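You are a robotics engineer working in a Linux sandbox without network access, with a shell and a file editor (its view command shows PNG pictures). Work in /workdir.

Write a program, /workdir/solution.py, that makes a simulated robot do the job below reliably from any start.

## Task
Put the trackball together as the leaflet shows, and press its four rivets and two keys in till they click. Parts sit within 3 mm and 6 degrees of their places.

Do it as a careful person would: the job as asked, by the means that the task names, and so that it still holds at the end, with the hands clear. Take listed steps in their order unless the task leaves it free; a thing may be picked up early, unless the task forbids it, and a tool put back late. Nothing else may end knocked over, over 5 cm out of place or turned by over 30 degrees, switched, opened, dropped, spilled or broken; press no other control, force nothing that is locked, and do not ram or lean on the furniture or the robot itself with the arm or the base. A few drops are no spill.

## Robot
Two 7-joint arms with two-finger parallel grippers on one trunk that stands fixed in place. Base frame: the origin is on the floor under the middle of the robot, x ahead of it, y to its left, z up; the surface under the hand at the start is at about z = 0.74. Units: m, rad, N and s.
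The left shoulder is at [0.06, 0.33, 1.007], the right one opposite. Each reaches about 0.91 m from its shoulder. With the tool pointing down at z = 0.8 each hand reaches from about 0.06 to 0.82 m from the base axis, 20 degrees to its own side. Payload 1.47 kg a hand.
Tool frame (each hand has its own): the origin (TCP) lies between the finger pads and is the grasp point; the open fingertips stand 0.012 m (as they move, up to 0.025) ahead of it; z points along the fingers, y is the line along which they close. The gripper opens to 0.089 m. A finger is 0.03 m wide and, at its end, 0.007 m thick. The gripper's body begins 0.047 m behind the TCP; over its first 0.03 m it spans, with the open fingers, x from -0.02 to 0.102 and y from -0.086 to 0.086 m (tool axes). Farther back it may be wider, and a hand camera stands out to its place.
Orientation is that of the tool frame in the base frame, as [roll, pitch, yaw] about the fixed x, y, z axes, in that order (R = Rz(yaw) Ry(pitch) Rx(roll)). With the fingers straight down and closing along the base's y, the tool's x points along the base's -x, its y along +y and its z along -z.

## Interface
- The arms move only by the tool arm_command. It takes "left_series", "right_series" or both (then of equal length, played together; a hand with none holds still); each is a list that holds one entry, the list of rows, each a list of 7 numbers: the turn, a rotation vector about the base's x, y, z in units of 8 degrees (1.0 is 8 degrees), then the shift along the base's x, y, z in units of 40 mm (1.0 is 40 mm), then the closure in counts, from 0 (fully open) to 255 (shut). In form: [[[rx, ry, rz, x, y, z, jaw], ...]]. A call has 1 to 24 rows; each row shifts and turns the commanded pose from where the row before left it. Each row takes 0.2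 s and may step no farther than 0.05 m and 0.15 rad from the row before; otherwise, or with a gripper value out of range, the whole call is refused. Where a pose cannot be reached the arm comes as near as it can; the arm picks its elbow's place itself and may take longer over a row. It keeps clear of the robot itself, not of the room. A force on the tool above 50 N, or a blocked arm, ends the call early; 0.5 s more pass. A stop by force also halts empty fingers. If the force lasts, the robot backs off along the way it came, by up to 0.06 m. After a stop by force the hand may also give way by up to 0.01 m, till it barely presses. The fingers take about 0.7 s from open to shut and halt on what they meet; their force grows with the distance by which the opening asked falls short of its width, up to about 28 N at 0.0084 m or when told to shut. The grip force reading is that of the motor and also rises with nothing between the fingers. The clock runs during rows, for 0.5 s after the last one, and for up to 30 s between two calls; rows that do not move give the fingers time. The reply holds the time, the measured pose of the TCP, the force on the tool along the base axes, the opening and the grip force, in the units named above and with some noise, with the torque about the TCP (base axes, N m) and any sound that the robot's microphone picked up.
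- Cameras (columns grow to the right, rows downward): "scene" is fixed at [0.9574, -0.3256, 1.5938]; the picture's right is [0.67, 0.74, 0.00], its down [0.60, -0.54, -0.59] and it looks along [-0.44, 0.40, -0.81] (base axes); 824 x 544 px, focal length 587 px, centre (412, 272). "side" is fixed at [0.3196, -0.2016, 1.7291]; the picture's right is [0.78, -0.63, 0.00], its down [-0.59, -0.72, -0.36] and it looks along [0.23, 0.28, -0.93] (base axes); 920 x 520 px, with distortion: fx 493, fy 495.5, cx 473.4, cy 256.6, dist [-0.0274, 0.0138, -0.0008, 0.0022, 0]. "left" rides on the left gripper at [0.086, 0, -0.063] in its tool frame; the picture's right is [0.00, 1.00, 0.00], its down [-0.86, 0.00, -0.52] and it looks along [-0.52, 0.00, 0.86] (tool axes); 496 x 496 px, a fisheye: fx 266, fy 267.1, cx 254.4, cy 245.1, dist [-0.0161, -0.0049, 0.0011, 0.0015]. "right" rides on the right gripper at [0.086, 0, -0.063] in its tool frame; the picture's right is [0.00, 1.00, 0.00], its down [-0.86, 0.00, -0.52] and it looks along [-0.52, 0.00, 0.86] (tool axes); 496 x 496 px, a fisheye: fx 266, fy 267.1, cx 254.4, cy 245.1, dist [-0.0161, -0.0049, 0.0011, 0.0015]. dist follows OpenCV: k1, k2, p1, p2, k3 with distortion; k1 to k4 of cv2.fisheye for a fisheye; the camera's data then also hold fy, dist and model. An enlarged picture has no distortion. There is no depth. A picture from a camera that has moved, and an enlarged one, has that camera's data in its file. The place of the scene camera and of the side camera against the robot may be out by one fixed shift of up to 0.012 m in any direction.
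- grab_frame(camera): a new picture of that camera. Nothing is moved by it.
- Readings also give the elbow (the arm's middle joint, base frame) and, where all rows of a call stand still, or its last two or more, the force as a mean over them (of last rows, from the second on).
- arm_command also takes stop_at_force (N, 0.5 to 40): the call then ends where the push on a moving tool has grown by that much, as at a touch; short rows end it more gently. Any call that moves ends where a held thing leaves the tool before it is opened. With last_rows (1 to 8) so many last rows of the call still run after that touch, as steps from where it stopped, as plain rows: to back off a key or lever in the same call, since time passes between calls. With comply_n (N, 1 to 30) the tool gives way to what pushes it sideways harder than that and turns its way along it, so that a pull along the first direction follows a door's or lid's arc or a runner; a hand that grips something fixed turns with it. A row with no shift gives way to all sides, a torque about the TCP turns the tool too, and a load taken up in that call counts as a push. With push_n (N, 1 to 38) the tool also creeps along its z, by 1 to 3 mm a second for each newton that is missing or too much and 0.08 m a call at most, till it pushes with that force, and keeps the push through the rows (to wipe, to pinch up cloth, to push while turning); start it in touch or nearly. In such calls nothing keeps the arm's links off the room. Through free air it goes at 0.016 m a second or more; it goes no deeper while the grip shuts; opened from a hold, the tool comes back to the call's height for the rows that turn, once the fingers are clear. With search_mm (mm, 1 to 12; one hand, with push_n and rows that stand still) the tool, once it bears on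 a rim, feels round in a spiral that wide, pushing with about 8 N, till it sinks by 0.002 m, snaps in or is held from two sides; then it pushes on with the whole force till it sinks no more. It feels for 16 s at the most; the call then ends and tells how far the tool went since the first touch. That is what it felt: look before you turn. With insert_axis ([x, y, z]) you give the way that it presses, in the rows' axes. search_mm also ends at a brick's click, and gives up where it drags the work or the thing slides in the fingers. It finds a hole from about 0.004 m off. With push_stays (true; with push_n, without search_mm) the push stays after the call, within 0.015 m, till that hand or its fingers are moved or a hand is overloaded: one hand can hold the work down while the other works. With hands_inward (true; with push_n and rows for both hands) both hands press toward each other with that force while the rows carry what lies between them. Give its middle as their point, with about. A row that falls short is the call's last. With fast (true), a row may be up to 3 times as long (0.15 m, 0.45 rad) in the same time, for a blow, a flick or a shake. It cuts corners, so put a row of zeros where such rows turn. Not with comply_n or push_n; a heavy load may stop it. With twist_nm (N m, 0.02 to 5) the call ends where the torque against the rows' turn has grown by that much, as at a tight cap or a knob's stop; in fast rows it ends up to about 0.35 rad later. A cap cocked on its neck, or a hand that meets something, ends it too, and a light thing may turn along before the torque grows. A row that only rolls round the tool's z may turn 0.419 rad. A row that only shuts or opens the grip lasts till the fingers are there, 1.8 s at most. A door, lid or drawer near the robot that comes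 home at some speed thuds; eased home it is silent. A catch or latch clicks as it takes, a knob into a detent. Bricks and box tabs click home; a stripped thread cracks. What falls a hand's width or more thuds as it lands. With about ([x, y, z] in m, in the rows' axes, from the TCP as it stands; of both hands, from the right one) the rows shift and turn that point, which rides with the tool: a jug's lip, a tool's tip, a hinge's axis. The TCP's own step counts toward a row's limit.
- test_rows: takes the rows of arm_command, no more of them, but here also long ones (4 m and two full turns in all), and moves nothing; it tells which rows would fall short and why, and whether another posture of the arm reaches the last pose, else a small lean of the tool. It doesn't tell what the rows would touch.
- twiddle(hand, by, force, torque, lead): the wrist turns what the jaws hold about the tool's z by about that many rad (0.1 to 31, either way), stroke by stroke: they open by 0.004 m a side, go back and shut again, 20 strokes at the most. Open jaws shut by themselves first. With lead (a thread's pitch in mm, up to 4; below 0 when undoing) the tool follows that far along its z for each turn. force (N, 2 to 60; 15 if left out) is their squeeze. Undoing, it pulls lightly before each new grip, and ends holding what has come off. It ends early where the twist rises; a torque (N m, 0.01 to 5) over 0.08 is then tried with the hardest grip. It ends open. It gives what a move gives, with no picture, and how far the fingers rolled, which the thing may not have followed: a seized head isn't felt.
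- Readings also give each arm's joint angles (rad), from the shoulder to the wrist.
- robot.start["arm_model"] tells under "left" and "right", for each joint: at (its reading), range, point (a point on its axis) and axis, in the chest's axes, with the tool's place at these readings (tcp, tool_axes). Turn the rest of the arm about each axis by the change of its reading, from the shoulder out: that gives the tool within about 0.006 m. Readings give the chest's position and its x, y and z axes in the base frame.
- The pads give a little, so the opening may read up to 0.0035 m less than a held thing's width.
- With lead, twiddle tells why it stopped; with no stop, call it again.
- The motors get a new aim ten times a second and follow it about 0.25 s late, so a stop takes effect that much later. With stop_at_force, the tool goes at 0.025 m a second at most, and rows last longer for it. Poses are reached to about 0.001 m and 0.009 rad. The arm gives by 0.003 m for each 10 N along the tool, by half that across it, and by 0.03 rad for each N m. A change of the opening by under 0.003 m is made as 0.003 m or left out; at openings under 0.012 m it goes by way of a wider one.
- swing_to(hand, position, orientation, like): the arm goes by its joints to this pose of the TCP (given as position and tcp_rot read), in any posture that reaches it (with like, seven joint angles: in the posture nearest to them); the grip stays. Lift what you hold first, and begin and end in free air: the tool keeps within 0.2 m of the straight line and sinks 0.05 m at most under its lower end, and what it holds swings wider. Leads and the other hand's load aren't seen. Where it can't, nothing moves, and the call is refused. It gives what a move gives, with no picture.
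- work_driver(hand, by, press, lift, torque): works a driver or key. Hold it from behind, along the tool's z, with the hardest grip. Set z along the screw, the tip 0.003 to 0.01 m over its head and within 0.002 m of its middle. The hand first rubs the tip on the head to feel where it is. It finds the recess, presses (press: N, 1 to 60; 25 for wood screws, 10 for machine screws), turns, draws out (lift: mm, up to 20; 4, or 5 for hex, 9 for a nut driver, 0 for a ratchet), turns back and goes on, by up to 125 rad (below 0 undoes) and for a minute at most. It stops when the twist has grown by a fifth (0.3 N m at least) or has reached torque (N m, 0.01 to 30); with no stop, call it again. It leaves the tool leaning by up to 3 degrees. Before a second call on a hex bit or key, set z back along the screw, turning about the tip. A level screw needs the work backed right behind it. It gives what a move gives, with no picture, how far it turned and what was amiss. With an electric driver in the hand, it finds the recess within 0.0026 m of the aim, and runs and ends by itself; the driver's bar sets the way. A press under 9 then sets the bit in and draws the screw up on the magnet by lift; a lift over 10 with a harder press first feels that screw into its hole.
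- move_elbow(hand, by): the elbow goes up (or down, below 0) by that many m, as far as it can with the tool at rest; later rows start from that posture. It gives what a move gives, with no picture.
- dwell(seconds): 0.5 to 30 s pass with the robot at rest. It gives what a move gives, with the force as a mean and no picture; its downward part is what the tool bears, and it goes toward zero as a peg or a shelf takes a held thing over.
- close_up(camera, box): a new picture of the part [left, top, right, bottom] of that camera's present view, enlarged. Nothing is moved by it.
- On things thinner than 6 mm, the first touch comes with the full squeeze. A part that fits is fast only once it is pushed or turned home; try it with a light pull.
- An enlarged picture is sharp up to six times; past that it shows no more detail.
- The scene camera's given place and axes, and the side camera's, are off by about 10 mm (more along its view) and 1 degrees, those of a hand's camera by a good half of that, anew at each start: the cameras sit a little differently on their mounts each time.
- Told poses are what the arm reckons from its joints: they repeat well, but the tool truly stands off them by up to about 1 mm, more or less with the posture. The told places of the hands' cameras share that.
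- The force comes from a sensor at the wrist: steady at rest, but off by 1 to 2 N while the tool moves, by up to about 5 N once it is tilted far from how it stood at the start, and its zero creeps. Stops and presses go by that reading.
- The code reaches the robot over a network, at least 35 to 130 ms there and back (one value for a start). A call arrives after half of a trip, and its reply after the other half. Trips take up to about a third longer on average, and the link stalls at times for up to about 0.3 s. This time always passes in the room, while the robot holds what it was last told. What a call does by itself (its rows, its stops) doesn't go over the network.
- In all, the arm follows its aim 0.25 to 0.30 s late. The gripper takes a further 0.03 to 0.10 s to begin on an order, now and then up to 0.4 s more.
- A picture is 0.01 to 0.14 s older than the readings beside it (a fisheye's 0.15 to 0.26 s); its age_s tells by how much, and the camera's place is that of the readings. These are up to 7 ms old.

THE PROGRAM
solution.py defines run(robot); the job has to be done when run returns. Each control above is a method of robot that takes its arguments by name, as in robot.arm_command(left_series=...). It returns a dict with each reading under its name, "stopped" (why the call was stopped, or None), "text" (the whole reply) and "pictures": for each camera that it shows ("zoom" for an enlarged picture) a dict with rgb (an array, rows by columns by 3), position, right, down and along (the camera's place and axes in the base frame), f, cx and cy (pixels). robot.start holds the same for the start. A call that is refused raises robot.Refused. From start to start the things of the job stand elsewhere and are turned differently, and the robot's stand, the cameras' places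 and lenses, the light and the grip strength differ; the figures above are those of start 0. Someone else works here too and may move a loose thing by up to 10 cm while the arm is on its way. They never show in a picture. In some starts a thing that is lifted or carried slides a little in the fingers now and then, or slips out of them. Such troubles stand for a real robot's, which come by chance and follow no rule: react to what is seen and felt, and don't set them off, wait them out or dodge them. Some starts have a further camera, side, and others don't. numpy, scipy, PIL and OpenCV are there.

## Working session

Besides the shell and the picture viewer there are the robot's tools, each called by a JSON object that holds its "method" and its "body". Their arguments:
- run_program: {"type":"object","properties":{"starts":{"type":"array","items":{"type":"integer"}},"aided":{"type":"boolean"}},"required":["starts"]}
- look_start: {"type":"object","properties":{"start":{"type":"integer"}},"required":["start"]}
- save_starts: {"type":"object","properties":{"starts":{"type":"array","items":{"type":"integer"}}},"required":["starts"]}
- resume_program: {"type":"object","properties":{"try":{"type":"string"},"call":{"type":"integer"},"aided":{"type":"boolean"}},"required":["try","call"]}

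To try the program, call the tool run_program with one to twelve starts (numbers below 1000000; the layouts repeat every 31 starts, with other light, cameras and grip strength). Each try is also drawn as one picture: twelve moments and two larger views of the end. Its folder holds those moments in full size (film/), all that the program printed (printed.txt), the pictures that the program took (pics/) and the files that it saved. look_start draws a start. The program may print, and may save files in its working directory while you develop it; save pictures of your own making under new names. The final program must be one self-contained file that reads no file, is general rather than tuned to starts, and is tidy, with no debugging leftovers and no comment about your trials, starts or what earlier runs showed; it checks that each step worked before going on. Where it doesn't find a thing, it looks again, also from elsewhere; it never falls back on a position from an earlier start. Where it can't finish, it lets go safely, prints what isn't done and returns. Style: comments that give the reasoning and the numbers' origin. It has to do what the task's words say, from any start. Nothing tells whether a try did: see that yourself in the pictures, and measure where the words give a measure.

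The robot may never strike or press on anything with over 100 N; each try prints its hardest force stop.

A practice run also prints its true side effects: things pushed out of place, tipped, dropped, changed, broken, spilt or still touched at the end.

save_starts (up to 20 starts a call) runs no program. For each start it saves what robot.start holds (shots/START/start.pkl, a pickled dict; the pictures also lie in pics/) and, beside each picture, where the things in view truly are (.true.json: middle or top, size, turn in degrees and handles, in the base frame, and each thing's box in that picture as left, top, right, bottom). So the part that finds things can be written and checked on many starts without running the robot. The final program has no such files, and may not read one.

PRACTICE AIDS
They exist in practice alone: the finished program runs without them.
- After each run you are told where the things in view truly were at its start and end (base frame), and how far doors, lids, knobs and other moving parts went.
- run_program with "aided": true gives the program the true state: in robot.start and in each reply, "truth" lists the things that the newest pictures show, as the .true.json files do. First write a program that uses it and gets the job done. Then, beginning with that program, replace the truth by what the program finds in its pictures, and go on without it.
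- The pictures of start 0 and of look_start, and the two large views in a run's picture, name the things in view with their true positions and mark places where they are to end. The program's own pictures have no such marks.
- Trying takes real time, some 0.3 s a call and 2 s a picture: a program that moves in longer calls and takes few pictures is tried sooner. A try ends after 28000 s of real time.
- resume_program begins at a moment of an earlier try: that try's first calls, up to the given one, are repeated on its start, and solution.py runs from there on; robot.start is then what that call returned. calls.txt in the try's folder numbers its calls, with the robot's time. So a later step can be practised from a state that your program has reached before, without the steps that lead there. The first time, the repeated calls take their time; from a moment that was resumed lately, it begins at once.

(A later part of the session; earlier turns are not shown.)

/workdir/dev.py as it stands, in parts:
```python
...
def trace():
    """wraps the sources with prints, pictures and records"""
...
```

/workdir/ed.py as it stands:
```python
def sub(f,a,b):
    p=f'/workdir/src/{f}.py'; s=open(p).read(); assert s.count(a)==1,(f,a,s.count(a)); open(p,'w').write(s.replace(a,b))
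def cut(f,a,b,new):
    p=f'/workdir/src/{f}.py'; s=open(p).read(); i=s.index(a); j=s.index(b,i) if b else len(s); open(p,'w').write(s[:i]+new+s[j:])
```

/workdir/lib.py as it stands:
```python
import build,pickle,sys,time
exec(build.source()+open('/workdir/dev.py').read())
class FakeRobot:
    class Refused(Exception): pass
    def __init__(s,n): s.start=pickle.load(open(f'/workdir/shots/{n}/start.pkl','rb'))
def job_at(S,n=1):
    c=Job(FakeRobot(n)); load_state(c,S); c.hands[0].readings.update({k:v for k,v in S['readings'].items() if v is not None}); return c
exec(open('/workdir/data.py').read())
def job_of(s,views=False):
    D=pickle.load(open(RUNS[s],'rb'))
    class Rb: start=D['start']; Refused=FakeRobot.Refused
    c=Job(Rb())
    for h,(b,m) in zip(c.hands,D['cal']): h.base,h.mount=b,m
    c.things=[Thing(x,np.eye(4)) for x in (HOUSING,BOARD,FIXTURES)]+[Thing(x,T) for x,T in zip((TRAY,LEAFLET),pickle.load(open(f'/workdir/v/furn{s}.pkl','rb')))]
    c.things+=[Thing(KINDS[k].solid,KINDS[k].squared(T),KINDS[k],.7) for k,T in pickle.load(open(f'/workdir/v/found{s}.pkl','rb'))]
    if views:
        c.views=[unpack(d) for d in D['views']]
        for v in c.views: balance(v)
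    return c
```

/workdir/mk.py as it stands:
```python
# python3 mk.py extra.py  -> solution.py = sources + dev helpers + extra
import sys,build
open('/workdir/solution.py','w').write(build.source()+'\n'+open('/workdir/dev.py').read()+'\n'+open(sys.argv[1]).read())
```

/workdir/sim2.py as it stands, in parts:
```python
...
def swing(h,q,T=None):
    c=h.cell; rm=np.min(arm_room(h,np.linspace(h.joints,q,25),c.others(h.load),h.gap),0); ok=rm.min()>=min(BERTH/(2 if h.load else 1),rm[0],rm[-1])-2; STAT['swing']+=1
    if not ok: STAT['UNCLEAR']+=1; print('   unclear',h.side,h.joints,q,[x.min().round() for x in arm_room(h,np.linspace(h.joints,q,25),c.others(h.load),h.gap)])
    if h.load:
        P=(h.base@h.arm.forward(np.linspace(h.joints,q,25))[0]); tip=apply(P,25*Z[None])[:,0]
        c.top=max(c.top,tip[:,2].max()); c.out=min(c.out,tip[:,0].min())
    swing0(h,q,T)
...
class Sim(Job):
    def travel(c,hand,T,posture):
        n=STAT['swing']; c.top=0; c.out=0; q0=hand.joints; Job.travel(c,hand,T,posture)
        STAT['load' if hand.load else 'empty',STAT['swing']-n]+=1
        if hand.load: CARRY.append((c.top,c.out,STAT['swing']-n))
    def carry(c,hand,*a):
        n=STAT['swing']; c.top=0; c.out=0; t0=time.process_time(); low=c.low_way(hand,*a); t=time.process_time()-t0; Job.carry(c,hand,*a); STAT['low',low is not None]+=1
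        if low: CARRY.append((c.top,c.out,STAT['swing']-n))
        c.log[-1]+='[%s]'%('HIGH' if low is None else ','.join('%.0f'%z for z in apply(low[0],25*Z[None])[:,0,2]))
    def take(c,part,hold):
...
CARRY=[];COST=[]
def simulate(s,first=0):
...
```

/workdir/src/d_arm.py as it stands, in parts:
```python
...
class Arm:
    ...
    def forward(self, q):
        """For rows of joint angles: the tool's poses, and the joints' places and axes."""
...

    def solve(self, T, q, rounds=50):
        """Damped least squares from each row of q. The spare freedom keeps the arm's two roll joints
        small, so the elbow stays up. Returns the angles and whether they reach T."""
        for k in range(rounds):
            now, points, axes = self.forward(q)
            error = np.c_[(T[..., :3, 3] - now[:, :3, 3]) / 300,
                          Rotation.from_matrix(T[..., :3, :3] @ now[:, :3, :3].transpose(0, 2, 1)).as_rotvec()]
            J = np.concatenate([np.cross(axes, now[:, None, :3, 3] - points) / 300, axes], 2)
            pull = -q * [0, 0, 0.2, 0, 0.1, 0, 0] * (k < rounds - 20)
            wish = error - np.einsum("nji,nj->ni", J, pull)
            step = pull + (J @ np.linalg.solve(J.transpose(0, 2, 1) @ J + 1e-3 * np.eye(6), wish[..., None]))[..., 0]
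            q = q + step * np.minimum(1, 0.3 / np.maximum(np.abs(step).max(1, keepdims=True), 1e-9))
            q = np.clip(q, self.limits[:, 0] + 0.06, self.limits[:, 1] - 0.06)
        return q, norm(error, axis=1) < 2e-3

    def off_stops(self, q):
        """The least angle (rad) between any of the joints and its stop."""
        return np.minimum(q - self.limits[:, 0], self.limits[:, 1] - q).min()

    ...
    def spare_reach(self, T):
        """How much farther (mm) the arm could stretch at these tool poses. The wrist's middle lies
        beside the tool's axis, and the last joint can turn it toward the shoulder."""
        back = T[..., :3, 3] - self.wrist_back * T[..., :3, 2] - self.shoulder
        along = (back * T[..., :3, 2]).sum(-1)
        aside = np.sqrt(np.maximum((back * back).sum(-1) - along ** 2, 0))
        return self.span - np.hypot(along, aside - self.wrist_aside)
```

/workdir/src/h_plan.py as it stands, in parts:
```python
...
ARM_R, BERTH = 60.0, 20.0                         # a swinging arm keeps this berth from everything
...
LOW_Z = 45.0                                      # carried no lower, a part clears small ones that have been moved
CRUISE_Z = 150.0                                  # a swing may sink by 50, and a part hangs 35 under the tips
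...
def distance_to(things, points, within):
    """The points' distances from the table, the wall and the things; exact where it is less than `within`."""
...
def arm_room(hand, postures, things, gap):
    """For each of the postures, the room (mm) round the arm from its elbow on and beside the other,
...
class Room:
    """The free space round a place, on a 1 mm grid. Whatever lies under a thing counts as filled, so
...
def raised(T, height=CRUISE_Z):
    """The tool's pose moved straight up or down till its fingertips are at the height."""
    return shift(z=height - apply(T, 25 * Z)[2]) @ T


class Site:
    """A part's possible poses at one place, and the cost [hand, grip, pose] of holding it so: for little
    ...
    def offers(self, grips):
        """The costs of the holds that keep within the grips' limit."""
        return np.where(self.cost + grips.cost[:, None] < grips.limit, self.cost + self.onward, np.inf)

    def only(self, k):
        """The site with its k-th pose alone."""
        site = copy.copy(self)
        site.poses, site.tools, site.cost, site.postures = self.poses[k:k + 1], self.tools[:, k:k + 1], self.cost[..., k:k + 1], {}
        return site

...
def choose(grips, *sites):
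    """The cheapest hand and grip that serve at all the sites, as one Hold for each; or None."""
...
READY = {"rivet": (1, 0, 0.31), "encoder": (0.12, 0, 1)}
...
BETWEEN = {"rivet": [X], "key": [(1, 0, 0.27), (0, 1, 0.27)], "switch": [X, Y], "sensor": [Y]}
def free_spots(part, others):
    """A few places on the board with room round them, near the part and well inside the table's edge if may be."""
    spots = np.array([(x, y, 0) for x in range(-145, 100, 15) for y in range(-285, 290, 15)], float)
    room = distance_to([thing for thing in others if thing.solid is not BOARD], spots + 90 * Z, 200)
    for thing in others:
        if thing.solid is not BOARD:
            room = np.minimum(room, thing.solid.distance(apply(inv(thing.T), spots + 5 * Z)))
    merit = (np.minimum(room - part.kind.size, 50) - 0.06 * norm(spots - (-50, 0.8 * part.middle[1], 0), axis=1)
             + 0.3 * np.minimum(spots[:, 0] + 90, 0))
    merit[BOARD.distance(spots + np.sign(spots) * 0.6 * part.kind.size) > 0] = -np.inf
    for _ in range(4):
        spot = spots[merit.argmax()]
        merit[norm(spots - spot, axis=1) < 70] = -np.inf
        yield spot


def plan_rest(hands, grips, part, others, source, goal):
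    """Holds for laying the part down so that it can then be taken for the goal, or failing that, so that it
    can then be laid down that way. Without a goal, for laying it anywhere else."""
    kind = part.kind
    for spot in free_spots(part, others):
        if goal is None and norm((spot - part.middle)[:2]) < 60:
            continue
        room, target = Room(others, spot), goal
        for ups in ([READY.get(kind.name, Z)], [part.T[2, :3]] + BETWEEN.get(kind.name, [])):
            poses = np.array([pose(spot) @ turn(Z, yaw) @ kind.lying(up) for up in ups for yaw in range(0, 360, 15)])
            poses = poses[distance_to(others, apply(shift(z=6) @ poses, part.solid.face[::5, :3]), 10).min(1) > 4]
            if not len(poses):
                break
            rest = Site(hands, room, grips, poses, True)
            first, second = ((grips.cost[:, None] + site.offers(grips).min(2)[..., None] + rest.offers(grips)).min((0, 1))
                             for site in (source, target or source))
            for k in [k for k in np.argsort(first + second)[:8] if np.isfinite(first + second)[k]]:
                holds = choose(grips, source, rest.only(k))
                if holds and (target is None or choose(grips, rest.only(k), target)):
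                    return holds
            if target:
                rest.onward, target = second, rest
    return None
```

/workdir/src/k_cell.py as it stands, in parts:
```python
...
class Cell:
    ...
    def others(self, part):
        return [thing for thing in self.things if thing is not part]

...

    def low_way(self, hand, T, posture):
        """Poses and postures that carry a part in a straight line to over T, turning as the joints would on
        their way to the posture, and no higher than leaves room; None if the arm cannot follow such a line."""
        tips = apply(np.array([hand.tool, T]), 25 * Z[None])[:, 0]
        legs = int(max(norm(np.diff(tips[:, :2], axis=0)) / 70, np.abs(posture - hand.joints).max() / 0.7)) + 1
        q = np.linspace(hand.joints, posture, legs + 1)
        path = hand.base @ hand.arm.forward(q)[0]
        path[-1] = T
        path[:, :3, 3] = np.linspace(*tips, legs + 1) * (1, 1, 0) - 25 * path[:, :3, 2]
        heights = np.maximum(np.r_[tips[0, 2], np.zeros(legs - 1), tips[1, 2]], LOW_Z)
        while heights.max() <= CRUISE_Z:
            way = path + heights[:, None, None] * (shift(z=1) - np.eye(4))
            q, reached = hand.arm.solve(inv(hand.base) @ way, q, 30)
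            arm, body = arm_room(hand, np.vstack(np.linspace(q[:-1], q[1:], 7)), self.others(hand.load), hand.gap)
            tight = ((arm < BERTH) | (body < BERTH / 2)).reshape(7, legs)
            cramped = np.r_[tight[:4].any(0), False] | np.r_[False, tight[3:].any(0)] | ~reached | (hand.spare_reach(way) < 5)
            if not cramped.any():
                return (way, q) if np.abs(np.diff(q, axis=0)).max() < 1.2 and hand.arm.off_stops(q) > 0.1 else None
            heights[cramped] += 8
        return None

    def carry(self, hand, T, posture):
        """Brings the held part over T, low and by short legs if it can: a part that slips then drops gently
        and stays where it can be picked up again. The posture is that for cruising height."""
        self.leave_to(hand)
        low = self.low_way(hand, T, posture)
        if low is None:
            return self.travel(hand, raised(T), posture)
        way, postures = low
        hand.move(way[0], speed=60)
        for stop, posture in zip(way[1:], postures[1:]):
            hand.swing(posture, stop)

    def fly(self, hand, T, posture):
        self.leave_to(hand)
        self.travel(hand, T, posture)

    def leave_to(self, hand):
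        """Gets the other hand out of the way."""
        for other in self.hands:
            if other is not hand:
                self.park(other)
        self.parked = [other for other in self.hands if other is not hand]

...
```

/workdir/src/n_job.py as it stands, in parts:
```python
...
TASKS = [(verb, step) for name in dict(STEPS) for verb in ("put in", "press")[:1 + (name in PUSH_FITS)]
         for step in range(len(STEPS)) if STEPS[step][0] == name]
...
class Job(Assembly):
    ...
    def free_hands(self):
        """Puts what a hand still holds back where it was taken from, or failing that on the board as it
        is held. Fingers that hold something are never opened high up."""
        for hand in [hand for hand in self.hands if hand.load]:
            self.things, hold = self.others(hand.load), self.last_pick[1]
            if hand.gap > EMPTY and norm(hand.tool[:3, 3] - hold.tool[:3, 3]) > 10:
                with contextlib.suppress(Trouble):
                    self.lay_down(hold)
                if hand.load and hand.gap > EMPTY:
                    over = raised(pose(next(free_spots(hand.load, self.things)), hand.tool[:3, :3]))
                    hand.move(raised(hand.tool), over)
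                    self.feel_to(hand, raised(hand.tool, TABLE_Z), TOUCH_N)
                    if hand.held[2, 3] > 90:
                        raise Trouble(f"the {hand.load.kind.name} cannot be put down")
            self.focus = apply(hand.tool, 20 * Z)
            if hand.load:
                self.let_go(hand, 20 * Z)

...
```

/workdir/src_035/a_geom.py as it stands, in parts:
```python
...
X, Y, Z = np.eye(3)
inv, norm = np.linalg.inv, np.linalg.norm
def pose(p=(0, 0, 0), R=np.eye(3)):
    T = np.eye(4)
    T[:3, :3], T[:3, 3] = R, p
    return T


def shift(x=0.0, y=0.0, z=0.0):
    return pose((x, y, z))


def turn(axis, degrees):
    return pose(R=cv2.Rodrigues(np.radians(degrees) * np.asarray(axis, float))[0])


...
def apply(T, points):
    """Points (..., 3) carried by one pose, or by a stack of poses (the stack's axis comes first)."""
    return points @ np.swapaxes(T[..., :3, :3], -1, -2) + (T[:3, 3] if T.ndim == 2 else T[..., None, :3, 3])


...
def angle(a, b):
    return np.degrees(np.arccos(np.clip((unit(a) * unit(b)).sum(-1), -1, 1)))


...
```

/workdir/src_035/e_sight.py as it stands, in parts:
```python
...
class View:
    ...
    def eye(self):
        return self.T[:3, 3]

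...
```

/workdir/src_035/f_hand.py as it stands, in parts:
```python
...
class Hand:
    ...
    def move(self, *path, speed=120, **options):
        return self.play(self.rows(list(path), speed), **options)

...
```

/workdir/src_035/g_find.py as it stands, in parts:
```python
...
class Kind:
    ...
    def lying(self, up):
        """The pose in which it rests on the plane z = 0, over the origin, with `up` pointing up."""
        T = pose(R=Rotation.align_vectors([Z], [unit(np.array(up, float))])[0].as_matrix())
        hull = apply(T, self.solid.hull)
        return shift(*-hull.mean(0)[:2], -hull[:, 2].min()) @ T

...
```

```bash
cd /workdir && cat > e3.py <<'EOF'
from ed import *
cut('h_plan','    for _ in range(4):\n        spot = spots','XXXX' and None,'''    for _ in range(5):
        spot = spots[merit.argmax()]
        merit[norm(spots - spot, axis=1) < 100] = -np.inf
        yield spot


def rest_at(spot, hands, grips, part, others, source, goal):
    """The cost and the holds for laying the part down at the spot so that it can then be taken for the goal,
    or failing that, so that it can then be laid down that way."""
    kind, room = part.kind, Room(others, spot)
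    for ups in ([READY.get(kind.name, Z)], [part.T[2, :3]] + BETWEEN.get(kind.name, [])):
        poses = np.array([pose(spot) @ turn(Z, yaw) @ kind.lying(up) for up in ups for yaw in range(0, 360, 15)])
        poses = poses[distance_to(others, apply(shift(z=6) @ poses, part.solid.face[::5, :3]), 10).min(1) > 4]
        if not len(poses):
            break
        rest = Site(hands, room, grips, poses, True)
        first, second = ((grips.cost[:, None] + site.offers(grips).min(2)[..., None] + rest.offers(grips)).min((0, 1))
                         for site in (source, goal or source))
        for k in [k for k in np.argsort(first + second)[:8] if np.isfinite(first + second)[k]]:
            holds = choose(grips, source, rest.only(k))
            onward = holds and choose(grips, rest.only(k), goal or source)
            if onward:
                return sum(hold.cost for hold in holds + onward) + np.min(np.max(goal.onward if goal else 0) and 12), holds
        if goal:
            rest.onward, goal = second, rest
    return np.inf, None


def plan_rest(hands, grips, part, others, source, goal):
    """The best holds for laying the part down on its way to the goal; without a goal, anywhere else."""
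    spots = [spot for spot in free_spots(part, others) if goal or norm((spot - part.middle)[:2]) > 60]
    plans = [rest_at(spot, hands, grips, part, others, source, goal) for spot in spots]
    return plans[np.argmin([cost + rank / 2 for rank, (cost, _) in enumerate(plans)])][1]
''')
sub('h_plan','''    for ups in ([READY.get(kind.name, Z)], [part.T[2, :3]] + BETWEEN.get(kind.name, [])):
''','''    for detour, ups in ((0, [READY.get(kind.name, Z)]), (20, [part.T[2, :3]] + BETWEEN.get(kind.name, []))):
''')
sub('h_plan''',"return sum(hold.cost for hold in holds + onward) + np.min(np.max(goal.onward if goal else 0) and 12), holds","return sum(hold.cost for hold in holds + onward) + detour, holds")
EOF
PYTHONPATH=. python3 e3.py; tail -55 src/h_plan.py; cat v/s_a.txt | cut -c1-300 | tail -12
```

```text
def seat_site(hands, room, grips, kind, seat):
    poses = np.vstack([shift(z=drop) @ seat @ kind.twins for drop in kind.drops])
    return Site(hands, room, grips, poses, False, 0.3 * np.repeat(kind.drops, len(kind.twins)))


# What points up when a part is laid down to be taken for its seat: its top, unless told here. An encoder
# leans by 7 degrees on its wheel. A rivet rests on its head's rim and its tip, which lifts the head by 17.
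READY = {"rivet": (1, 0, 0.31), "encoder": (0.12, 0, 1)}
# Other stable ways to lie, for a part that cannot be turned so far in one go. A key leans on its flange.
BETWEEN = {"rivet": [X], "key": [(1, 0, 0.27), (0, 1, 0.27)], "switch": [X, Y], "sensor": [Y]}


def free_spots(part, others):
    """A few places on the board with room round them, near the part and well inside the table's edge if may be."""
    spots = np.array([(x, y, 0) for x in range(-145, 100, 15) for y in range(-285, 290, 15)], float)
    room = distance_to([thing for thing in others if thing.solid is not BOARD], spots + 90 * Z, 200)
    for thing in others:
        if thing.solid is not BOARD:
            room = np.minimum(room, thing.solid.distance(apply(inv(thing.T), spots + 5 * Z)))
    merit = (np.minimum(room - part.kind.size, 50) - 0.06 * norm(spots - (-50, 0.8 * part.middle[1], 0), axis=1)
             + 0.3 * np.minimum(spots[:, 0] + 90, 0))
    merit[BOARD.distance(spots + np.sign(spots) * 0.6 * part.kind.size) > 0] = -np.inf
    for _ in range(5):
        spot = spots[merit.argmax()]
        merit[norm(spots - spot, axis=1) < 100] = -np.inf
        yield spot


def rest_at(spot, hands, grips, part, others, source, goal):
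    """The cost and the holds for laying the part down at the spot so that it can then be taken for the goal,
    or failing that, so that it can then be laid down that way."""
    kind, room = part.kind, Room(others, spot)
    for detour, ups in ((0, [READY.get(kind.name, Z)]), (20, [part.T[2, :3]] + BETWEEN.get(kind.name, []))):
        poses = np.array([pose(spot) @ turn(Z, yaw) @ kind.lying(up) for up in ups for yaw in range(0, 360, 15)])
        poses = poses[distance_to(others, apply(shift(z=6) @ poses, part.solid.face[::5, :3]), 10).min(1) > 4]
        if not len(poses):
            break
        rest = Site(hands, room, grips, poses, True)
        first, second = ((grips.cost[:, None] + site.offers(grips).min(2)[..., None] + rest.offers(grips)).min((0, 1))
                         for site in (source, goal or source))
        for k in [k for k in np.argsort(first + second)[:8] if np.isfinite(first + second)[k]]:
            holds = choose(grips, source, rest.only(k))
            onward = holds and choose(grips, rest.only(k), goal or source)
            if onward:
                return sum(hold.cost for hold in holds + onward) + detour, holds
        if goal:
            rest.onward, goal = second, rest
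    return np.inf, None


def plan_rest(hands, grips, part, others, source, goal):
    """The best holds for laying the part down on its way to the goal; without a goal, anywhere else."""
    spots = [spot for spot in free_spots(part, others) if goal or norm((spot - part.middle)[:2]) > 60]
    plans = [rest_at(spot, hands, grips, part, others, source, goal) for spot in spots]
    return plans[np.argmin([cost + rank / 2 for rank, (cost, _) in enumerate(plans)])][1]
4 OK 21 239s enc:l41/8(2)[45,61,53,53,69,93,92]>30(3) enc:l41/7(2)[45,45,53,69,83]>30(4) idl:r34/17(2)[69,85,85,88]>15(3) sen:l22/31(2)[51,93,93,82]>30(3) sen:l22/14(2)[45,45,45,45,85,93,93,101]>60(4) swi:l12/16(3)[45,45,45,61,69,69,71]>15(2) swi:l12/30(3)[45,53,53,45]>REST-25,210 swi:l12/0(2)[45,45
```

```bash
cd /workdir; ps aux | grep sim2 | head -3; cat v/s_a.txt | cut -c1-900 | tail -n +2; cat > e4.py <<'EOF'
from ed import *
sub('h_plan','''    for _ in range(5):
        spot = spots[merit.argmax()]
        merit[norm(spots - spot, axis=1) < 100] = -np.inf
        yield spot
''','''    chosen = []
    while len(chosen) < 5 and np.isfinite(merit).any():
        chosen.append(spots[merit.argmax()])
        merit[norm(spots - chosen[-1], axis=1) < 100] = -np.inf
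    return chosen
''')
sub('n_job','next(free_spots(hand.load, self.things))','free_spots(hand.load, self.things)[0]')
EOF
PYTHONPATH=. python3 e4.py
```

```text
agent    10466  0.0  0.0   4320  2652 ?        S    08:36   0:00 grep sim2
```

```bash
cd /workdir && python3 sim2.py 9 29 6 12 -v > v/s_b.txt 2>&1; cat v/s_b.txt | cut -c1-900| head -3; tail -n +2 v/s_a.txt | cut -c1-1200
```

```text
29 OK 8 145s riv:r14/62(5)[HIGH]>10(4) riv:r14/51(5)[45,45,61,61,85,85,118]>20(5) riv:l14/29(7)[45,85,85,93,93,93,45,45]>REST-23,209 riv:l14/13(8)[45,45,93,101,101,127]>60(10) riv:r14/1(3)[85,77,53,45,45,45]>REST4,-148 riv:r14/13(6)[45,93,101,101,119]>60(11) key:r28/1(2)[45,69,101,124]>0(4) key:r28/1(2)[45,45,45,45,101,101,124]>0(4) 
6 OK 8 112s riv:r14/4(2)[46,69,111]>0(3) riv:r14/41(4)[45,53,53,45,85,85,85,118]>30(6) riv:r14/12(3)[69,45,45,45]>REST4,-253 riv:r14/13(6)[45,45,45,45,45,77,93,127]>60(11) riv:r14/1(3)[45,45,45,45]>REST5,-256 riv:l14/53(10)[45,45,61,93,93,93,93,112]>20(6) key:r28/1(2)[45,45,77,101,124]>0(5) key:r28/14(2)[45,45,45,45,101,101,127]>15(5) 
12 OK 11 202s riv:r14/59(6)[69,77,85,85,85,93,93,118]>30(5) riv:r14/0(4)[45,45,45,45]>REST5,-148 riv:r14/63(6)[46,93,93,93,120]>10(4) riv:r14/8(3)[45,45,45,45]>REST5,-148 riv:r14/63(6)[HIGH]>10(4) key:r36/1(2)[53,53,53,45]>REST5,-195 riv:r6/2(5)[45,45,45]>REST5,-283 riv:r14/0(3)[45,45,45,45,45,45,45]>REST-129,-76 riv:l14/63(6)[62,93,93,93,101,101,93,120]>10(4) key:r28/1(2)[45,45,45,61,93,124]>0(4) key:r28/0(2)[45,85,101,101,124]>0(4) 
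11 OK 16 88s enc:l41/22(2)[45,69,101,101,77,85,90]>15(3) enc:l41/17(5)[45,45,45,61,93,93,95]>0(3) idl:l34/0(2)[45,69,69,69,77,88]>15(3) sen:r22/15(2)[50,93,93,69,82]>15(3) sen:r22/14(2)[46,53,77,85,93]>15(2) swi:l12/1(2)[45,85,85,85,85,67]>0(2) swi:l12/14(4)[53,45,45,45,61,90]>15(3) bal:l57/0(3)[56,77,101,101,104]>15(4) cov:r30/20(3)[62,101,93,118]>20(3) riv:r14/59(7)[HIGH]>30(5) riv:r14/59(7)[HIGH]>30(5) riv:r14/61(8)[46,45,45,45,61,105]>30(9) riv:r14/0(3)[69,45,45]>REST6,-150 riv:l14/50(6)[45,93,101,101,124]>40(9) key:r28/1(2)[45,77,101,124]>0(4) key:r28/23(2)[45,45,45,101,101,124]>0(4) 
Counter({'swing': 343, ('empty', 1): 185, ('low', True): 35, ('play', np.float64(9.0)): 32, ('play', np.float64(7.5)): 4, ('load', 1): 2, ('low', False): 2, ('play', np.float64(4.5)): 1})
carry top [ 95. 118. 124. 148. 150.] out [ -51. -114. -141. -148. -202.]
ball 
cover 
switch [2.3 2.3 2.3 2.4 2.7]
encoder [2.5 2.5 2.7 3.1 3.6]
sensor [2.  2.  2.5 3.4 4.1]
rivet [3.6 6.1 6.2 8.6 9.4]
idler 
key [4.  4.  4.1 4.1 4.2]
```

```bash
cd /workdir && cat > t63.py <<'EOF'
import sys; sys.argv=['x']
from sim2 import *
lw=Cell.low_way; OUT=[]
def low_way(c,hand,T,posture):
    r=lw(c,hand,T,posture)
    if r is None:
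        tips = apply(np.array([hand.tool, T]), 25 * Z[None])[:, 0]
        legs = int(max(norm(np.diff(tips[:, :2], axis=0)) / 70, np.abs(posture - hand.joints).max() / 0.7)) + 1
        q = np.linspace(hand.joints, posture, legs + 1); print('tips',tips.round().tolist(),hand.side); print(q)
        path = hand.base @ hand.arm.forward(q)[0]; path[-1] = T
        print('lean',angle(path[:,:3,2],-Z),'tips',apply(path,25*Z[None])[:,0].round().tolist())
        path[:, :3, 3] = np.linspace(*tips, legs + 1) * (1, 1, 0) - 25 * path[:, :3, 2]
        for h in (45,100,150):
            way=shift(z=h)@path; q2,reached=hand.arm.solve(inv(hand.base) @ way, q, 30); arm,body=arm_room(hand,q2,c.others(hand.load),hand.gap)
            print(h,reached,arm.round(),body.round(),hand.spare_reach(way).round(),np.abs(np.diff(q2,axis=0)).max().round(2),hand.arm.off_stops(q2).round(2))
        print(q2)
    return r
Cell.low_way=low_way
del TASKS[13:]
simulate(11,first=9)
EOF
python3 t63.py 2>&1 | cut -c1-200 | head -70
```

```text
tips [[-129.0, -87.0, 44.0], [-66.0, -68.0, 94.0]] right
[[ 0.93  0.61  0.    2.59  1.04 -1.06  0.05]
 [ 0.77  0.45  0.01  2.53  0.93 -0.7   0.59]
 [ 0.62  0.3   0.02  2.48  0.83 -0.34  1.12]
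 [ 0.47  0.15  0.03  2.42  0.72  0.01  1.65]
 [ 0.32 -0.01  0.04  2.36  0.61  0.37  2.18]]
lean [58.84 45.65 37.03 32.62 30.  ] tips [[-129.0, -87.0, 44.0], [-98.0, -70.0, 33.0], [-74.0, -53.0, 52.0], [-61.0, -50.0, 95.0], [-66.0, -68.0, 94.0]]
45 [ True  True  True  True  True] [ 71. 131. 167. 202. 226.] [ 21.  22.   5. -13. -29.] [405. 390. 369. 342. 307.] 0.86 0.53
100 [ True  True  True  True  True] [126. 192. 251. 252. 270.] [56. 44. 34. 27. 24.] [418. 396. 371. 340. 304.] 1.19 0.54
150 [ True  True  True  True  True] [180. 258. 290. 250. 258.] [97. 87. 81. 79. 79.] [421. 392. 364. 331. 293.] 2.6 0.55
[[ 0.96  0.22  0.01  2.6   1.32 -0.92 -0.37]
 [ 0.86  0.07 -0.01  2.46  1.61 -0.57 -0.16]
 [ 0.64  0.08 -0.05  2.15  2.51 -0.37 -0.66]
 [ 0.51 -0.08 -0.1   2.52  0.36  0.15  1.94]
 [ 0.35 -0.01  0.01  2.36  0.61  0.37  2.18]]
tips [[-129.0, -87.0, 44.0], [-66.0, -68.0, 94.0]] right
[[ 0.93  0.61  0.    2.59  1.04 -1.06  0.05]
 [ 0.77  0.45  0.01  2.53  0.93 -0.7   0.59]
 [ 0.62  0.3   0.02  2.48  0.83 -0.34  1.12]
 [ 0.47  0.15  0.03  2.42  0.72  0.01  1.65]
 [ 0.32 -0.01  0.04  2.36  0.61  0.37  2.18]]
lean [58.84 45.65 37.03 32.62 30.  ] tips [[-129.0, -87.0, 44.0], [-98.0, -70.0, 33.0], [-74.0, -53.0, 52.0], [-61.0, -50.0, 95.0], [-66.0, -68.0, 94.0]]
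45 [ True  True  True  True  True] [ 71. 131. 167. 202. 226.] [ 21.  22.   5. -13. -29.] [405. 390. 369. 342. 307.] 0.86 0.53
100 [ True  True  True  True  True] [126. 192. 251. 252. 270.] [56. 44. 34. 27. 24.] [418. 396. 371. 340. 304.] 1.19 0.54
150 [ True  True  True  True  True] [180. 258. 290. 250. 258.] [97. 87. 81. 79. 79.] [421. 392. 364. 331. 293.] 2.6 0.55
[[ 0.96  0.22  0.01  2.6   1.32 -0.92 -0.37]
 [ 0.86  0.07 -0.01  2.46  1.61 -0.57 -0.16]
 [ 0.64  0.08 -0.05  2.15  2.51 -0.37 -0.66]
 [ 0.51 -0.08 -0.1   2.52  0.36  0.15  1.94]
 [ 0.35 -0.01  0.01  2.36  0.61  0.37  2.18]]
tips [[-91.0, -116.0, 44.0], [-68.0, 67.0, 94.0]] right
[[ 0.72  0.6  -0.06  2.65  0.65 -1.1   0.1 ]
 [ 0.78  0.52 -0.08  2.37  0.24 -0.43 -0.43]
 [ 0.83  0.44 -0.1   2.09 -0.17  0.25 -0.97]
 [ 0.89  0.35 -0.13  1.81 -0.59  0.92 -1.5 ]]
lean [59.2  39.19 22.16 30.  ] tips [[-91.0, -116.0, 44.0], [-87.0, 67.0, 10.0], [-108.0, 130.0, 41.0], [-68.0, 67.0, 94.0]]
45 [ True  True  True  True] [ 69. 158. 218. 229.] [ 13. -14. -25. -29.] [394. 353. 265. 174.] 0.99 0.51
100 [ True  True  True  True] [124. 215. 273. 225.] [42. 21. 25. 24.] [410. 357. 259. 169.] 1.26 0.46
150 [ True  True  True  True] [176. 247. 282. 223.] [79. 68. 77. 79.] [416. 351. 248. 159.] 0.78 0.46
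[[ 0.78  0.17 -0.05  2.7   0.91 -0.85 -0.24]
 [ 1.16 -0.08 -0.67  2.58  0.43 -0.07 -0.87]
 [ 0.52  0.08 -0.01  2.22  0.    0.46 -1.36]
 [ 0.88  0.35 -0.12  1.81 -0.59  0.92 -1.5 ]]
tips [[-91.0, -116.0, 44.0], [-68.0, 67.0, 94.0]] right
[[ 0.72  0.6  -0.06  2.65  0.65 -1.1   0.1 ]
 [ 0.78  0.52 -0.08  2.37  0.24 -0.43 -0.43]
 [ 0.83  0.44 -0.1   2.09 -0.17  0.25 -0.97]
 [ 0.89  0.35 -0.13  1.81 -0.59  0.92 -1.5 ]]
lean [59.2  39.19 22.16 30.  ] tips [[-91.0, -116.0, 44.0], [-87.0, 67.0, 10.0], [-108.0, 130.0, 41.0], [-68.0, 67.0, 94.0]]
45 [ True  True  True  True] [ 69. 158. 218. 229.] [ 13. -14. -25. -29.] [394. 353. 265. 174.] 0.99 0.51
100 [ True  True  True  True] [124. 215. 273. 225.] [42. 21. 25. 24.] [410. 357. 259. 169.] 1.26 0.46
150 [ True  True  True  True] [176. 247. 282. 223.] [79. 68. 77. 79.] [416. 351. 248. 159.] 0.78 0.46
[[ 0.78  0.17 -0.05  2.7   0.91 -0.85 -0.24]
 [ 1.16 -0.08 -0.67  2.58  0.43 -0.07 -0.87]
 [ 0.52  0.08 -0.01  2.22  0.    0.46 -1.36]
 [ 0.88  0.35 -0.12  1.81 -0.59  0.92 -1.5 ]]
11 FAIL 5 73s riv:r14/59(7)[HIGH]>30(5) riv:r14/59(7)[HIGH]>30(5) riv:r14/61(8)[46,45,45,45,61,105]>30(9) riv:r14/0(3)[69,45,45]>REST6,-150 riv:l14/50(6)[45,93,101,101,124]>40(9) [('key', [-142.0, -15
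```

```bash
cd /workdir && cat > e5.py <<'EOF'
from ed import *
sub('d_arm','''    def solve(self, T, q, rounds=50):
        """Damped least squares from each row of q. The spare freedom keeps the arm's two roll joints
        small, so the elbow stays up. Returns the angles and whether they reach T."""
        for k in range(rounds):
''','''    def solve(self, T, q, rounds=50, loose=()):
        """Damped least squares from each row of q; in the `loose` rows the tool's turn is left free. In all
        but the last 20 rounds the spare freedom keeps the arm's two roll joints small, so the elbow stays up.
        Returns the angles and whether they reach T."""
        for k in range(rounds):
''')
sub('d_arm','''            pull = -q''','''            error[loose, 3:], J[loose, :, 3:] = 0, 0
            pull = -q''')
cut('k_cell','    def low_way(','    def fly(','''    def low_way(self, hand, T, posture):
        """Postures that carry a part in a straight line to over T, turning as the joints would on their way
        to the posture, and no higher than leaves room; None if the arm cannot follow such a line."""
        tips = apply(np.array([hand.tool, T]), 25 * Z[None])[:, 0]
        legs = int(max(norm(np.diff(tips[:, :2], axis=0)) / 70, np.abs(posture - hand.joints).max() / 0.7)) + 1
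        q = np.linspace(hand.joints, posture, legs + 1)
        path = hand.base @ hand.arm.forward(q)[0]
        path[0], path[-1] = hand.tool, T
        path[:, :3, 3] = np.linspace(*tips, legs + 1) * (1, 1, 0) - 25 * path[:, :3, 2]
        heights = np.maximum(np.r_[tips[0, 2], np.zeros(legs - 1), tips[1, 2]], LOW_Z)
        while heights.max() <= CRUISE_Z:
            way = path + heights[:, None, None] * (shift(z=1) - np.eye(4))
            q, reached = hand.arm.solve(inv(hand.base) @ way, q, 20, range(1, legs))
            arm, body = arm_room(hand, np.vstack(np.linspace(q[:-1], q[1:], 7)), self.others(hand.load), hand.gap)
            tight = ((arm < BERTH) | (body < BERTH / 2)).reshape(7, legs)
            cramped = np.r_[tight[:4].any(0), False] | np.r_[False, tight[3:].any(0)] | ~reached
            if not cramped.any():
                return q if np.abs(np.diff(q, axis=0)).max() < 1.5 and hand.arm.off_stops(q) > 0.1 else None
            heights[cramped] += 8
        return None

    def carry(self, hand, T, posture):
        """Brings the held part over T, low and by short legs if it can: a part that slips then drops gently
        and stays where it can be picked up again. The posture is that for cruising height."""
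        self.leave_to(hand)
        postures = self.low_way(hand, T, posture)
        if postures is None:
            return self.travel(hand, raised(T), posture)
        hand.move(hand.base @ hand.arm.forward(postures[:1])[0][0], speed=60)
        for posture in postures[1:]:
            hand.swing(posture)

''')
s=open('sim2.py').read()
s=s.replace("apply(low[0],25*Z[None])","apply(hand.base@hand.arm.forward(low)[0],25*Z[None])").replace("if low: CARRY","if low is not None: CARRY")
open('sim2.py','w').write(s)
EOF
PYTHONPATH=. python3 e5.py; (python3 sim2.py 9 11 29 -v > v/s_a.txt 2>&1 &);  python3 sim2.py 9 12 4 -v > v/s_b.txt 2>&1; cat v/s_b.txt | cut -c1-900| head -4; cat v/s_a.txt | cut -c1-1200 | head -4
```

```text
12 OK 11 214s riv:r14/59(6)[69,78,86,85,85,93,93,118]>30(5) riv:r14/0(4)[45,45,45,45]>REST5,-148 riv:r14/63(6)[46,93,93,93,120]>10(4) riv:r14/8(3)[45,45,45,45]>REST5,-148 riv:r14/63(6)[46,44,72,83,120]>10(4) key:r36/1(2)[53,53,53,45]>REST5,-195 riv:r6/2(5)[45,45,45]>REST5,-283 riv:r14/0(3)[45,45,45,45,45,45,45]>REST-129,-76 riv:l14/63(6)[62,93,92,92,100,100,93,112]>10(4) key:r28/1(2)[45,45,45,61,93,124]>0(4) key:r28/0(2)[45,85,101,101,124]>0(4) 
4 OK 11 298s riv:r14/19(7)[45,45,45,45,45,45,45,45,45]>REST5,-163 riv:r14/63(6)[46,45,45,45,45,77,85,85,112]>10(4) riv:r14/1(3)[45,45,45,45,45]>REST5,-148 riv:r14/63(6)[46,93,93,93,120]>10(4) riv:r14/0(3)[45,45,45,45,45]>REST4,-238 riv:r14/43(5)[45,45,45,45,45,77,110]>30(6) riv:r6/30(5)[45,44,42,41,45]>REST3,-255 riv:r14/0(3)[45,45,45,45,45]>REST5,-208 riv:r14/53(5)[45,53,93,93,120]>20(6) key:r28/0(2)[45,69,101,124]>0(4) key:r28/24(2)[45,45,45,45,101,101,124]>0(4) 
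Counter({'swing': 211, ('empty', 1): 108, ('low', True): 22, ('play', np.float64(9.0)): 18, ('play', np.float64(6.0)): 2, ('play', np.float64(4.5)): 1, ('play', np.float64(7.5)): 1})
carry top [111. 120. 124. 124. 124.] out [ -70. -124. -135. -136. -138.]
11 OK 7 84s riv:r14/59(7)[45,45,86,84,118]>30(5) riv:r14/59(7)[93,95,93,126]>30(5) riv:r14/61(8)[46,45,45,45,61,105]>30(9) riv:r14/0(3)[69,45,45]>REST6,-150 riv:l14/50(6)[45,93,101,101,116]>40(9) key:r28/1(2)[45,77,101,124]>0(4) key:r28/23(2)[45,45,45,101,101,124]>0(4) 
29 OK 8 141s riv:r14/62(5)[45,44,42,43,104]>10(4) riv:r14/51(5)[45,45,53,52,84,84,118]>20(5) riv:l14/29(7)[45,85,85,93,93,93,45,45]>REST-23,209 riv:l14/13(8)[45,45,92,100,100,127]>60(10) riv:r14/1(3)[85,77,53,45,45,45]>REST4,-148 riv:r14/13(6)[45,93,101,101,127]>60(11) key:r28/1(2)[45,69,101,124]>0(4) key:r28/1(2)[45,45,45,45,101,101,124]>0(4) 
Counter({'swing': 169, ('empty', 1): 103, ('low', True): 15, ('play', np.float64(9.0)): 13, ('play', np.float64(6.0)): 1, ('play', np.float64(7.5)): 1})
carry top [118. 124. 127. 127. 127.] out [ -73. -132. -139. -146. -149.]
```

```bash
cd /workdir && cat > r9.py <<'EOF'
_run=run
def run(robot):
    trace(); del TASKS[4:]
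    _run(robot)
EOF
cat full.py; python3 mk.py r9.py
```

```text
trace()
```

{"method": "run_program", "body": {"starts": [91,68]}}

```text
start 91: the program ran to its end; ended at 364 s after 241 calls; force stops 0; side effects: none; picture: runs/038_start91/film.png
truly, at the start (base frame, m): encoder roller middle [0.849, 0.119, 0.755], turned -151.0 degrees; encoder roller middle [0.775, 0.25, 0.76], turned -16.0 degrees; idler roller middle [0.851, -0.024, 0.753], turned -46.0 degrees; optical sensor middle [0.601, 0.278, 0.756], turned 176.0 degrees; optical sensor middle [0.755, 0.201, 0.766], turned 136.0 degrees; click switch middle [0.633, 0.169, 0.76], turned 20.0 degrees; click switch middle [0.613, 0.078, 0.76], turned 61.0 degrees; yellow ball middle [0.591, -0.027, 0.779], turned 51.0 degrees; trackball cover middle [0.741, -0.299, 0.766], turned 92.0 degrees; push rivet middle [0.586, -0.401, 0.746], turned 9.0 degrees; push rivet middle [0.608, -0.188, 0.757], turned 105.0 degrees; push rivet middle [0.673, -0.174, 0.757], turned 5.0 degrees; push rivet middle [0.659, -0.406, 0.745], turned 116.0 degrees; click key middle [0.585, -0.23, 0.76], turned -90.0 degrees; click key middle [0.689, -0.418, 0.75], turned 55.0 degrees
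truly, at the end (base frame, m): encoder roller middle [0.725, -0.035, 0.774], turned 179.0 degrees; encoder roller middle [0.757, -0.068, 0.774], turned -90.0 degrees; idler roller middle [0.707, -0.084, 0.774], turned 135.0 degrees; optical sensor middle [0.774, -0.087, 0.773], turned -90.0 degrees; optical sensor middle [0.755, 0.201, 0.766], turned 136.0 degrees; click switch middle [0.633, 0.169, 0.76], turned 20.0 degrees; click switch middle [0.613, 0.078, 0.76], turned 61.0 degrees; yellow ball middle [0.591, -0.027, 0.779], turned 51.0 degrees; trackball cover middle [0.741, -0.299, 0.766], turned 92.0 degrees; push rivet middle [0.586, -0.401, 0.746], turned 9.0 degrees; push rivet middle [0.608, -0.188, 0.757], turned 105.0 degrees; push rivet middle [0.673, -0.174, 0.757], turned 5.0 degrees; push rivet middle [0.659, -0.406, 0.745], turned 116.0 degrees; click key middle [0.585, -0.23, 0.76], turned -90.0 degrees; click key middle [0.689, -0.418, 0.75], turned 55.0 degrees
The trackball is together, and its rivets and keys have clicked.

start 68: the program ran to its end; ended at 373 s after 241 calls; force stops 0; side effects: none; picture: runs/038_start68/film.png
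truly, at the start (base frame, m): encoder roller middle [0.901, 0.2, 0.751], turned 80.0 degrees; encoder roller middle [0.564, 0.447, 0.751], turned 69.0 degrees; idler roller middle [0.556, -0.005, 0.758], turned -73.0 degrees; optical sensor middle [0.616, 0.186, 0.766], turned 52.0 degrees; optical sensor middle [0.559, 0.241, 0.766], turned -20.0 degrees; click switch middle [0.825, 0.262, 0.76], turned -9.0 degrees; click switch middle [0.58, 0.042, 0.76], turned 109.0 degrees; yellow ball middle [0.694, 0.197, 0.779], turned 164.0 degrees; trackball cover middle [0.768, -0.206, 0.766], turned 103.0 degrees; push rivet middle [0.64, -0.099, 0.761], turned -90.0 degrees; push rivet middle [0.623, -0.271, 0.757], turned -100.0 degrees; push rivet middle [0.621, -0.064, 0.757], turned -83.0 degrees; push rivet middle [0.583, -0.304, 0.746], turned -95.0 degrees; click key middle [0.599, -0.193, 0.76], turned -158.0 degrees; click key middle [0.643, -0.314, 0.75], turned -15.0 degrees; trackball housing middle [0.72, 0.04, 0.777], turned -90.0 degrees
truly, at the end (base frame, m): encoder roller middle [0.724, 0.065, 0.774], turned -180.0 degrees; encoder roller middle [0.757, 0.032, 0.774], turned -90.0 degrees; idler roller middle [0.708, 0.016, 0.774], turned 134.0 degrees; optical sensor middle [0.616, 0.186, 0.766], turned 52.0 degrees; optical sensor middle [0.773, 0.013, 0.773], turned -90.0 degrees; click switch middle [0.825, 0.262, 0.76], turned -9.0 degrees; click switch middle [0.58, 0.042, 0.76], turned 109.0 degrees; yellow ball middle [0.694, 0.197, 0.779], turned 164.0 degrees; trackball cover middle [0.768, -0.206, 0.766], turned 103.0 degrees; push rivet middle [0.64, -0.099, 0.761], turned -90.0 degrees; push rivet middle [0.623, -0.271, 0.757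], turned -100.0 degrees; push rivet middle [0.621, -0.064, 0.757], turned -83.0 degrees; push rivet middle [0.583, -0.304, 0.746], turned -95.0 degrees; click key middle [0.599, -0.193, 0.76], turned -158.0 degrees; click key middle [0.643, -0.314, 0.75], turned -15.0 degrees
Step 3, put in the idler: the idler is not rightly in the fingers.
The trackball is together, and its rivets and keys have clicked.
```

```bash
cd /workdir; cut -c1-200 runs/038_start91/log.txt; echo; cut -c1-200 runs/038_start68/log.txt; sed -n 88,125p runs/038_start91/calls.txt | tr '\n' ';'
```

```text
  stock 8 gone [] new bal[-129,33,29]0.77/0 cov[21,-239,17]0.87/0 swi[-87,229,10]0.75/0 swi[-107,138,11]0.73/0 enc[129,178,5]0.75/158 enc[55,309,11]0.72/7 sen[-119,338,7]0.77/0 sen[35,260,17]0.73/1 ri
== 0 encoder 0 t 60 call 73 cpu 45 MB 258
  took encoder [54.9, 309.4, 10.6] left 41.1 gap 40.9 lean 16 cost 2.7 match 0.78 of 0.72 off [0.4, 0.1, -0.0] pic 0 
  held [-0.2, -1.3, -0.5, 0.1, -0.0, -0.1] 0.86 pic 1
  register [-0.1, 0.0, -0.0, -0.0]
  feel True 2 drop 0.0 lean 30 | -0.3,-0.3,2.1~ -0.2,-0.3,0.3~
  audit 0:0.79/0.5,-0.0,0 base [0.1, 0.3, 0.1] pic 2
== 1 encoder 0 t 143 call 107 cpu 51 MB 260
  took encoder [128.7, 178.4, 5.1] left 26.0 gap 26.0 lean 26 cost 8.6 match 0.81 of 0.75 off [-0.6, 0.1, -0.0] pic 3 
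  held [0.4, 0.3, 0.3, -0.1, -2.3, 0.1] 0.89 pic 4
  register [-0.7, 0.1, -0.0, -0.0]
  held [0.0, -0.2, 0.1, -0.1, 1.7, 0.1] 0.91 pic 5
  register [-0.8, 0.2, -0.1, -0.2]
  feel True 2 drop 2.4 lean 46 | -0.1,0.6,2.1~ -0.1,0.5,2.2~
  audit 0:0.79/0.5,-0.1,0 1:0.77/0.6,0.2,1 base [0.0, 0.3, 0.0] pic 6
== 2 idler 0 t 192 call 143 cpu 57 MB 260
  took idler [130.8, 36.1, 3.4] right 34.2 gap 35.3 lean 44 cost 11.1 match 0.74 of 0.68 off [0.3, -0.2, -0.0] pic 7 
  laid down [-145.0, -60.0, 7.9] lean 0 
== 2 idler 1 t 243 call 163 cpu 76 MB 283
  took idler [-145.0, -60.0, 7.9] right 34.2 gap 33.9 lean 0 cost 1.8 match 0.79 of 0.68 off [1.9, 2.1, -0.1] pic 8 
  held [0.1, 0.2, 0.2, -0.0, -0.0, 0.1] 0.81 pic 9
  register [0.5, -0.8, 0.1, -0.0]
  feel True 2 drop 0.0 lean 15 | 0.2,0.2,2.5~ 0.9,0.2,-0.3~
  audit 0:0.71/0.4,-0.0,1 1:0.74/0.6,0.0,1 2:0.74/0.2,-0.2,0 base [0.4, -0.0, -0.2] pic 10
== 3 sensor 0 t 287 call 196 cpu 81 MB 283
  took sensor [-118.9, 338.0, 6.7] left 22.0 gap 22.1 lean 45 cost 2.8 match 0.91 of 0.77 off [0.6, 1.1, 0.0] pic 11 
  held [-0.9, 1.4, 0.2, -0.2, 0.3, 0.0] 0.83 pic 12
  register [-0.8, 0.2, 0.1, 0.2]
  feel True 2 drop 0.0 lean 45 | -0.4,0.0,3.8~ -0.2,0.3,-0.8~
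  audit 0:0.79/0.5,-0.1,0 1:0.78/0.6,0.2,1 2:0.76/0.4,0.0,1 3:0.73/0.7,-0.2,1 base [-0.1, 0.2, 0.0] pic 13
  audit 0:0.79/0.5,-0.1,0 1:0.78/0.6,0.2,1 2:0.75/0.4,0.1,1 3:0.73/0.7,-0.3,1 base [0.0, 0.1, 0.0] pic 14
The trackball is together, and its rivets and keys have clicked.

  stock 8 gone [] new bal[-26,157,29]0.77/0 cov[48,-246,17]0.88/0 swi[-140,2,10]0.75/1 swi[105,222,10]0.73/0 enc[-156,406,1]0.79/8 enc[181,160,1]0.68/173 sen[-103,146,17]0.78/0 sen[-161,201,17]0.77/0 
== 0 encoder 0 t 60 call 73 cpu 49 MB 266
  took encoder [-156.1, 406.4, 0.8] left 41.1 gap 41.3 lean 8 cost 2.1 match 0.89 of 0.79 off [-1.1, -0.1, -0.0] pic 0 
  held [-0.2, 1.0, -0.1, -0.3, -0.0, -0.2] 0.87 pic 1
  register [0.2, 0.6, 0.0, -0.0]
  feel True 2 drop 0.0 lean 30 | 0.1,-0.8,1.7~ 0.4,-0.5,0.3~
  audit 0:0.80/0.6,-0.0,1 base [0.1, 0.0, 0.0] pic 2
== 1 encoder 0 t 152 call 109 cpu 55 MB 284
  took encoder [181.2, 159.9, 0.9] left 41.1 gap 41.3 lean 46 cost 4.2 match 0.8 of 0.68 off [-0.2, 0.4, -0.0] pic 3 
  held [0.1, 0.2, 0.2, -0.0, 0.0, 0.1] 0.86 pic 4
  register [-0.3, 0.2, -0.1, -0.0]
  feel True 1 drop 2.4 lean 15 | -0.8,-0.1,1.6~
  audit 0:0.80/0.6,-0.0,1 1:0.80/0.7,0.2,0 base [0.1, 0.1, 0.0] pic 5
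== 2 idler 0 t 199 call 140 cpu 60 MB 284
  took idler [-163.5, -45.3, 8.0] right 34.2 gap 0.0 lean 0 cost 1.8 match 0.8 of 0.69 off [0.1, 0.1, -0.0] pic 6 the idler is not rightly in the fingers
Step 3, put in the idler: the idler is not rightly in the fingers.
  stock 4 gone [] new idl[-132,-105,8]0.67/0
== 2 idler 1 t 242 call 164 cpu 65 MB 284
  took idler [-131.9, -105.2, 7.8] right 34.2 gap 33.9 lean 0 cost 1.9 match 0.79 of 0.67 off [-0.5, 0.6, -0.0] pic 7 
  held [-1.0, -0.9, -0.6, 0.0, 0.0, -0.1] 0.8 pic 8
  register [-0.1, -0.4, 0.1, -0.0]
  feel True 2 drop 0.0 lean 15 | 0.1,-0.7,1.6~ -0.0,-0.4,0.6
  audit 0:0.77/0.6,0.1,0 1:0.77/0.6,0.2,0 2:0.80/0.3,0.0,2 base [0.2, 0.0, -0.0] pic 9
== 3 sensor 0 t 292 call 196 cpu 69 MB 284
  took sensor [-160.7, 201.3, 16.6] left 22.0 gap 22.1 lean 30 cost 2.1 match 0.88 of 0.77 off [-0.5, 0.1, 0.0] pic 10 
  held [-0.4, 0.1, -0.4, -0.1, 0.4, 0.2] 0.85 pic 11
  register [0.0, 0.3, -0.0, 0.1]
  feel True 3 drop 0.0 lean 30 | -0.1,-0.4,5.7 0.7,0.5,2.6~ 0.7,0.7,-0.3~
  audit 0:0.79/0.6,-0.1,1 1:0.79/0.7,0.2,0 2:0.80/0.4,0.1,1 3:0.75/0.8,-0.0,2 base [0.0, 0.0, 0.0] pic 12
  audit 0:0.79/0.6,-0.0,1 1:0.80/0.7,0.2,0 2:0.80/0.3,0.1,1 3:0.75/0.9,-0.2,1 base [0.1, -0.1, 0.0] pic 13
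The trackball is together, and its rivets and keys have clicked.
88 113.0 s swing_to;89 114.0 s swing_to;90 116.0 s arm_command;91 117.1 s dwell;92 117.1 s close_up;93 120.3 s arm_command;94 121.9 s arm_command;95 122.9 s arm_command;96 123.9 s arm_command;97 125.1 s arm_command;98 126.9 s arm_command;99 133.6 s swing_to;100 135.0 s dwell;101 135.1 s close_up;102 137.9 s swing_to;103 139.2 s dwell;104 139.3 s close_up;105 141.6 s swing_to;106 142.9 s dwell;107 143.0 s close_up;108 147.8 s swing_to;109 148.8 s arm_command;110 150.0 s arm_command;111 151.2 s arm_command;112 152.3 s dwell;113 152.3 s close_up;114 155.4 s arm_command;115 156.4 s arm_command;116 157.8 s arm_command;117 159.1 s arm_command;118 160.3 s swing_to;119 161.4 s swing_to;120 162.7 s swing_to;121 164.3 s arm_command;122 165.3 s dwell;123 165.4 s close_up;124 167.3 s arm_command;125 168.2 s swing_to;
```

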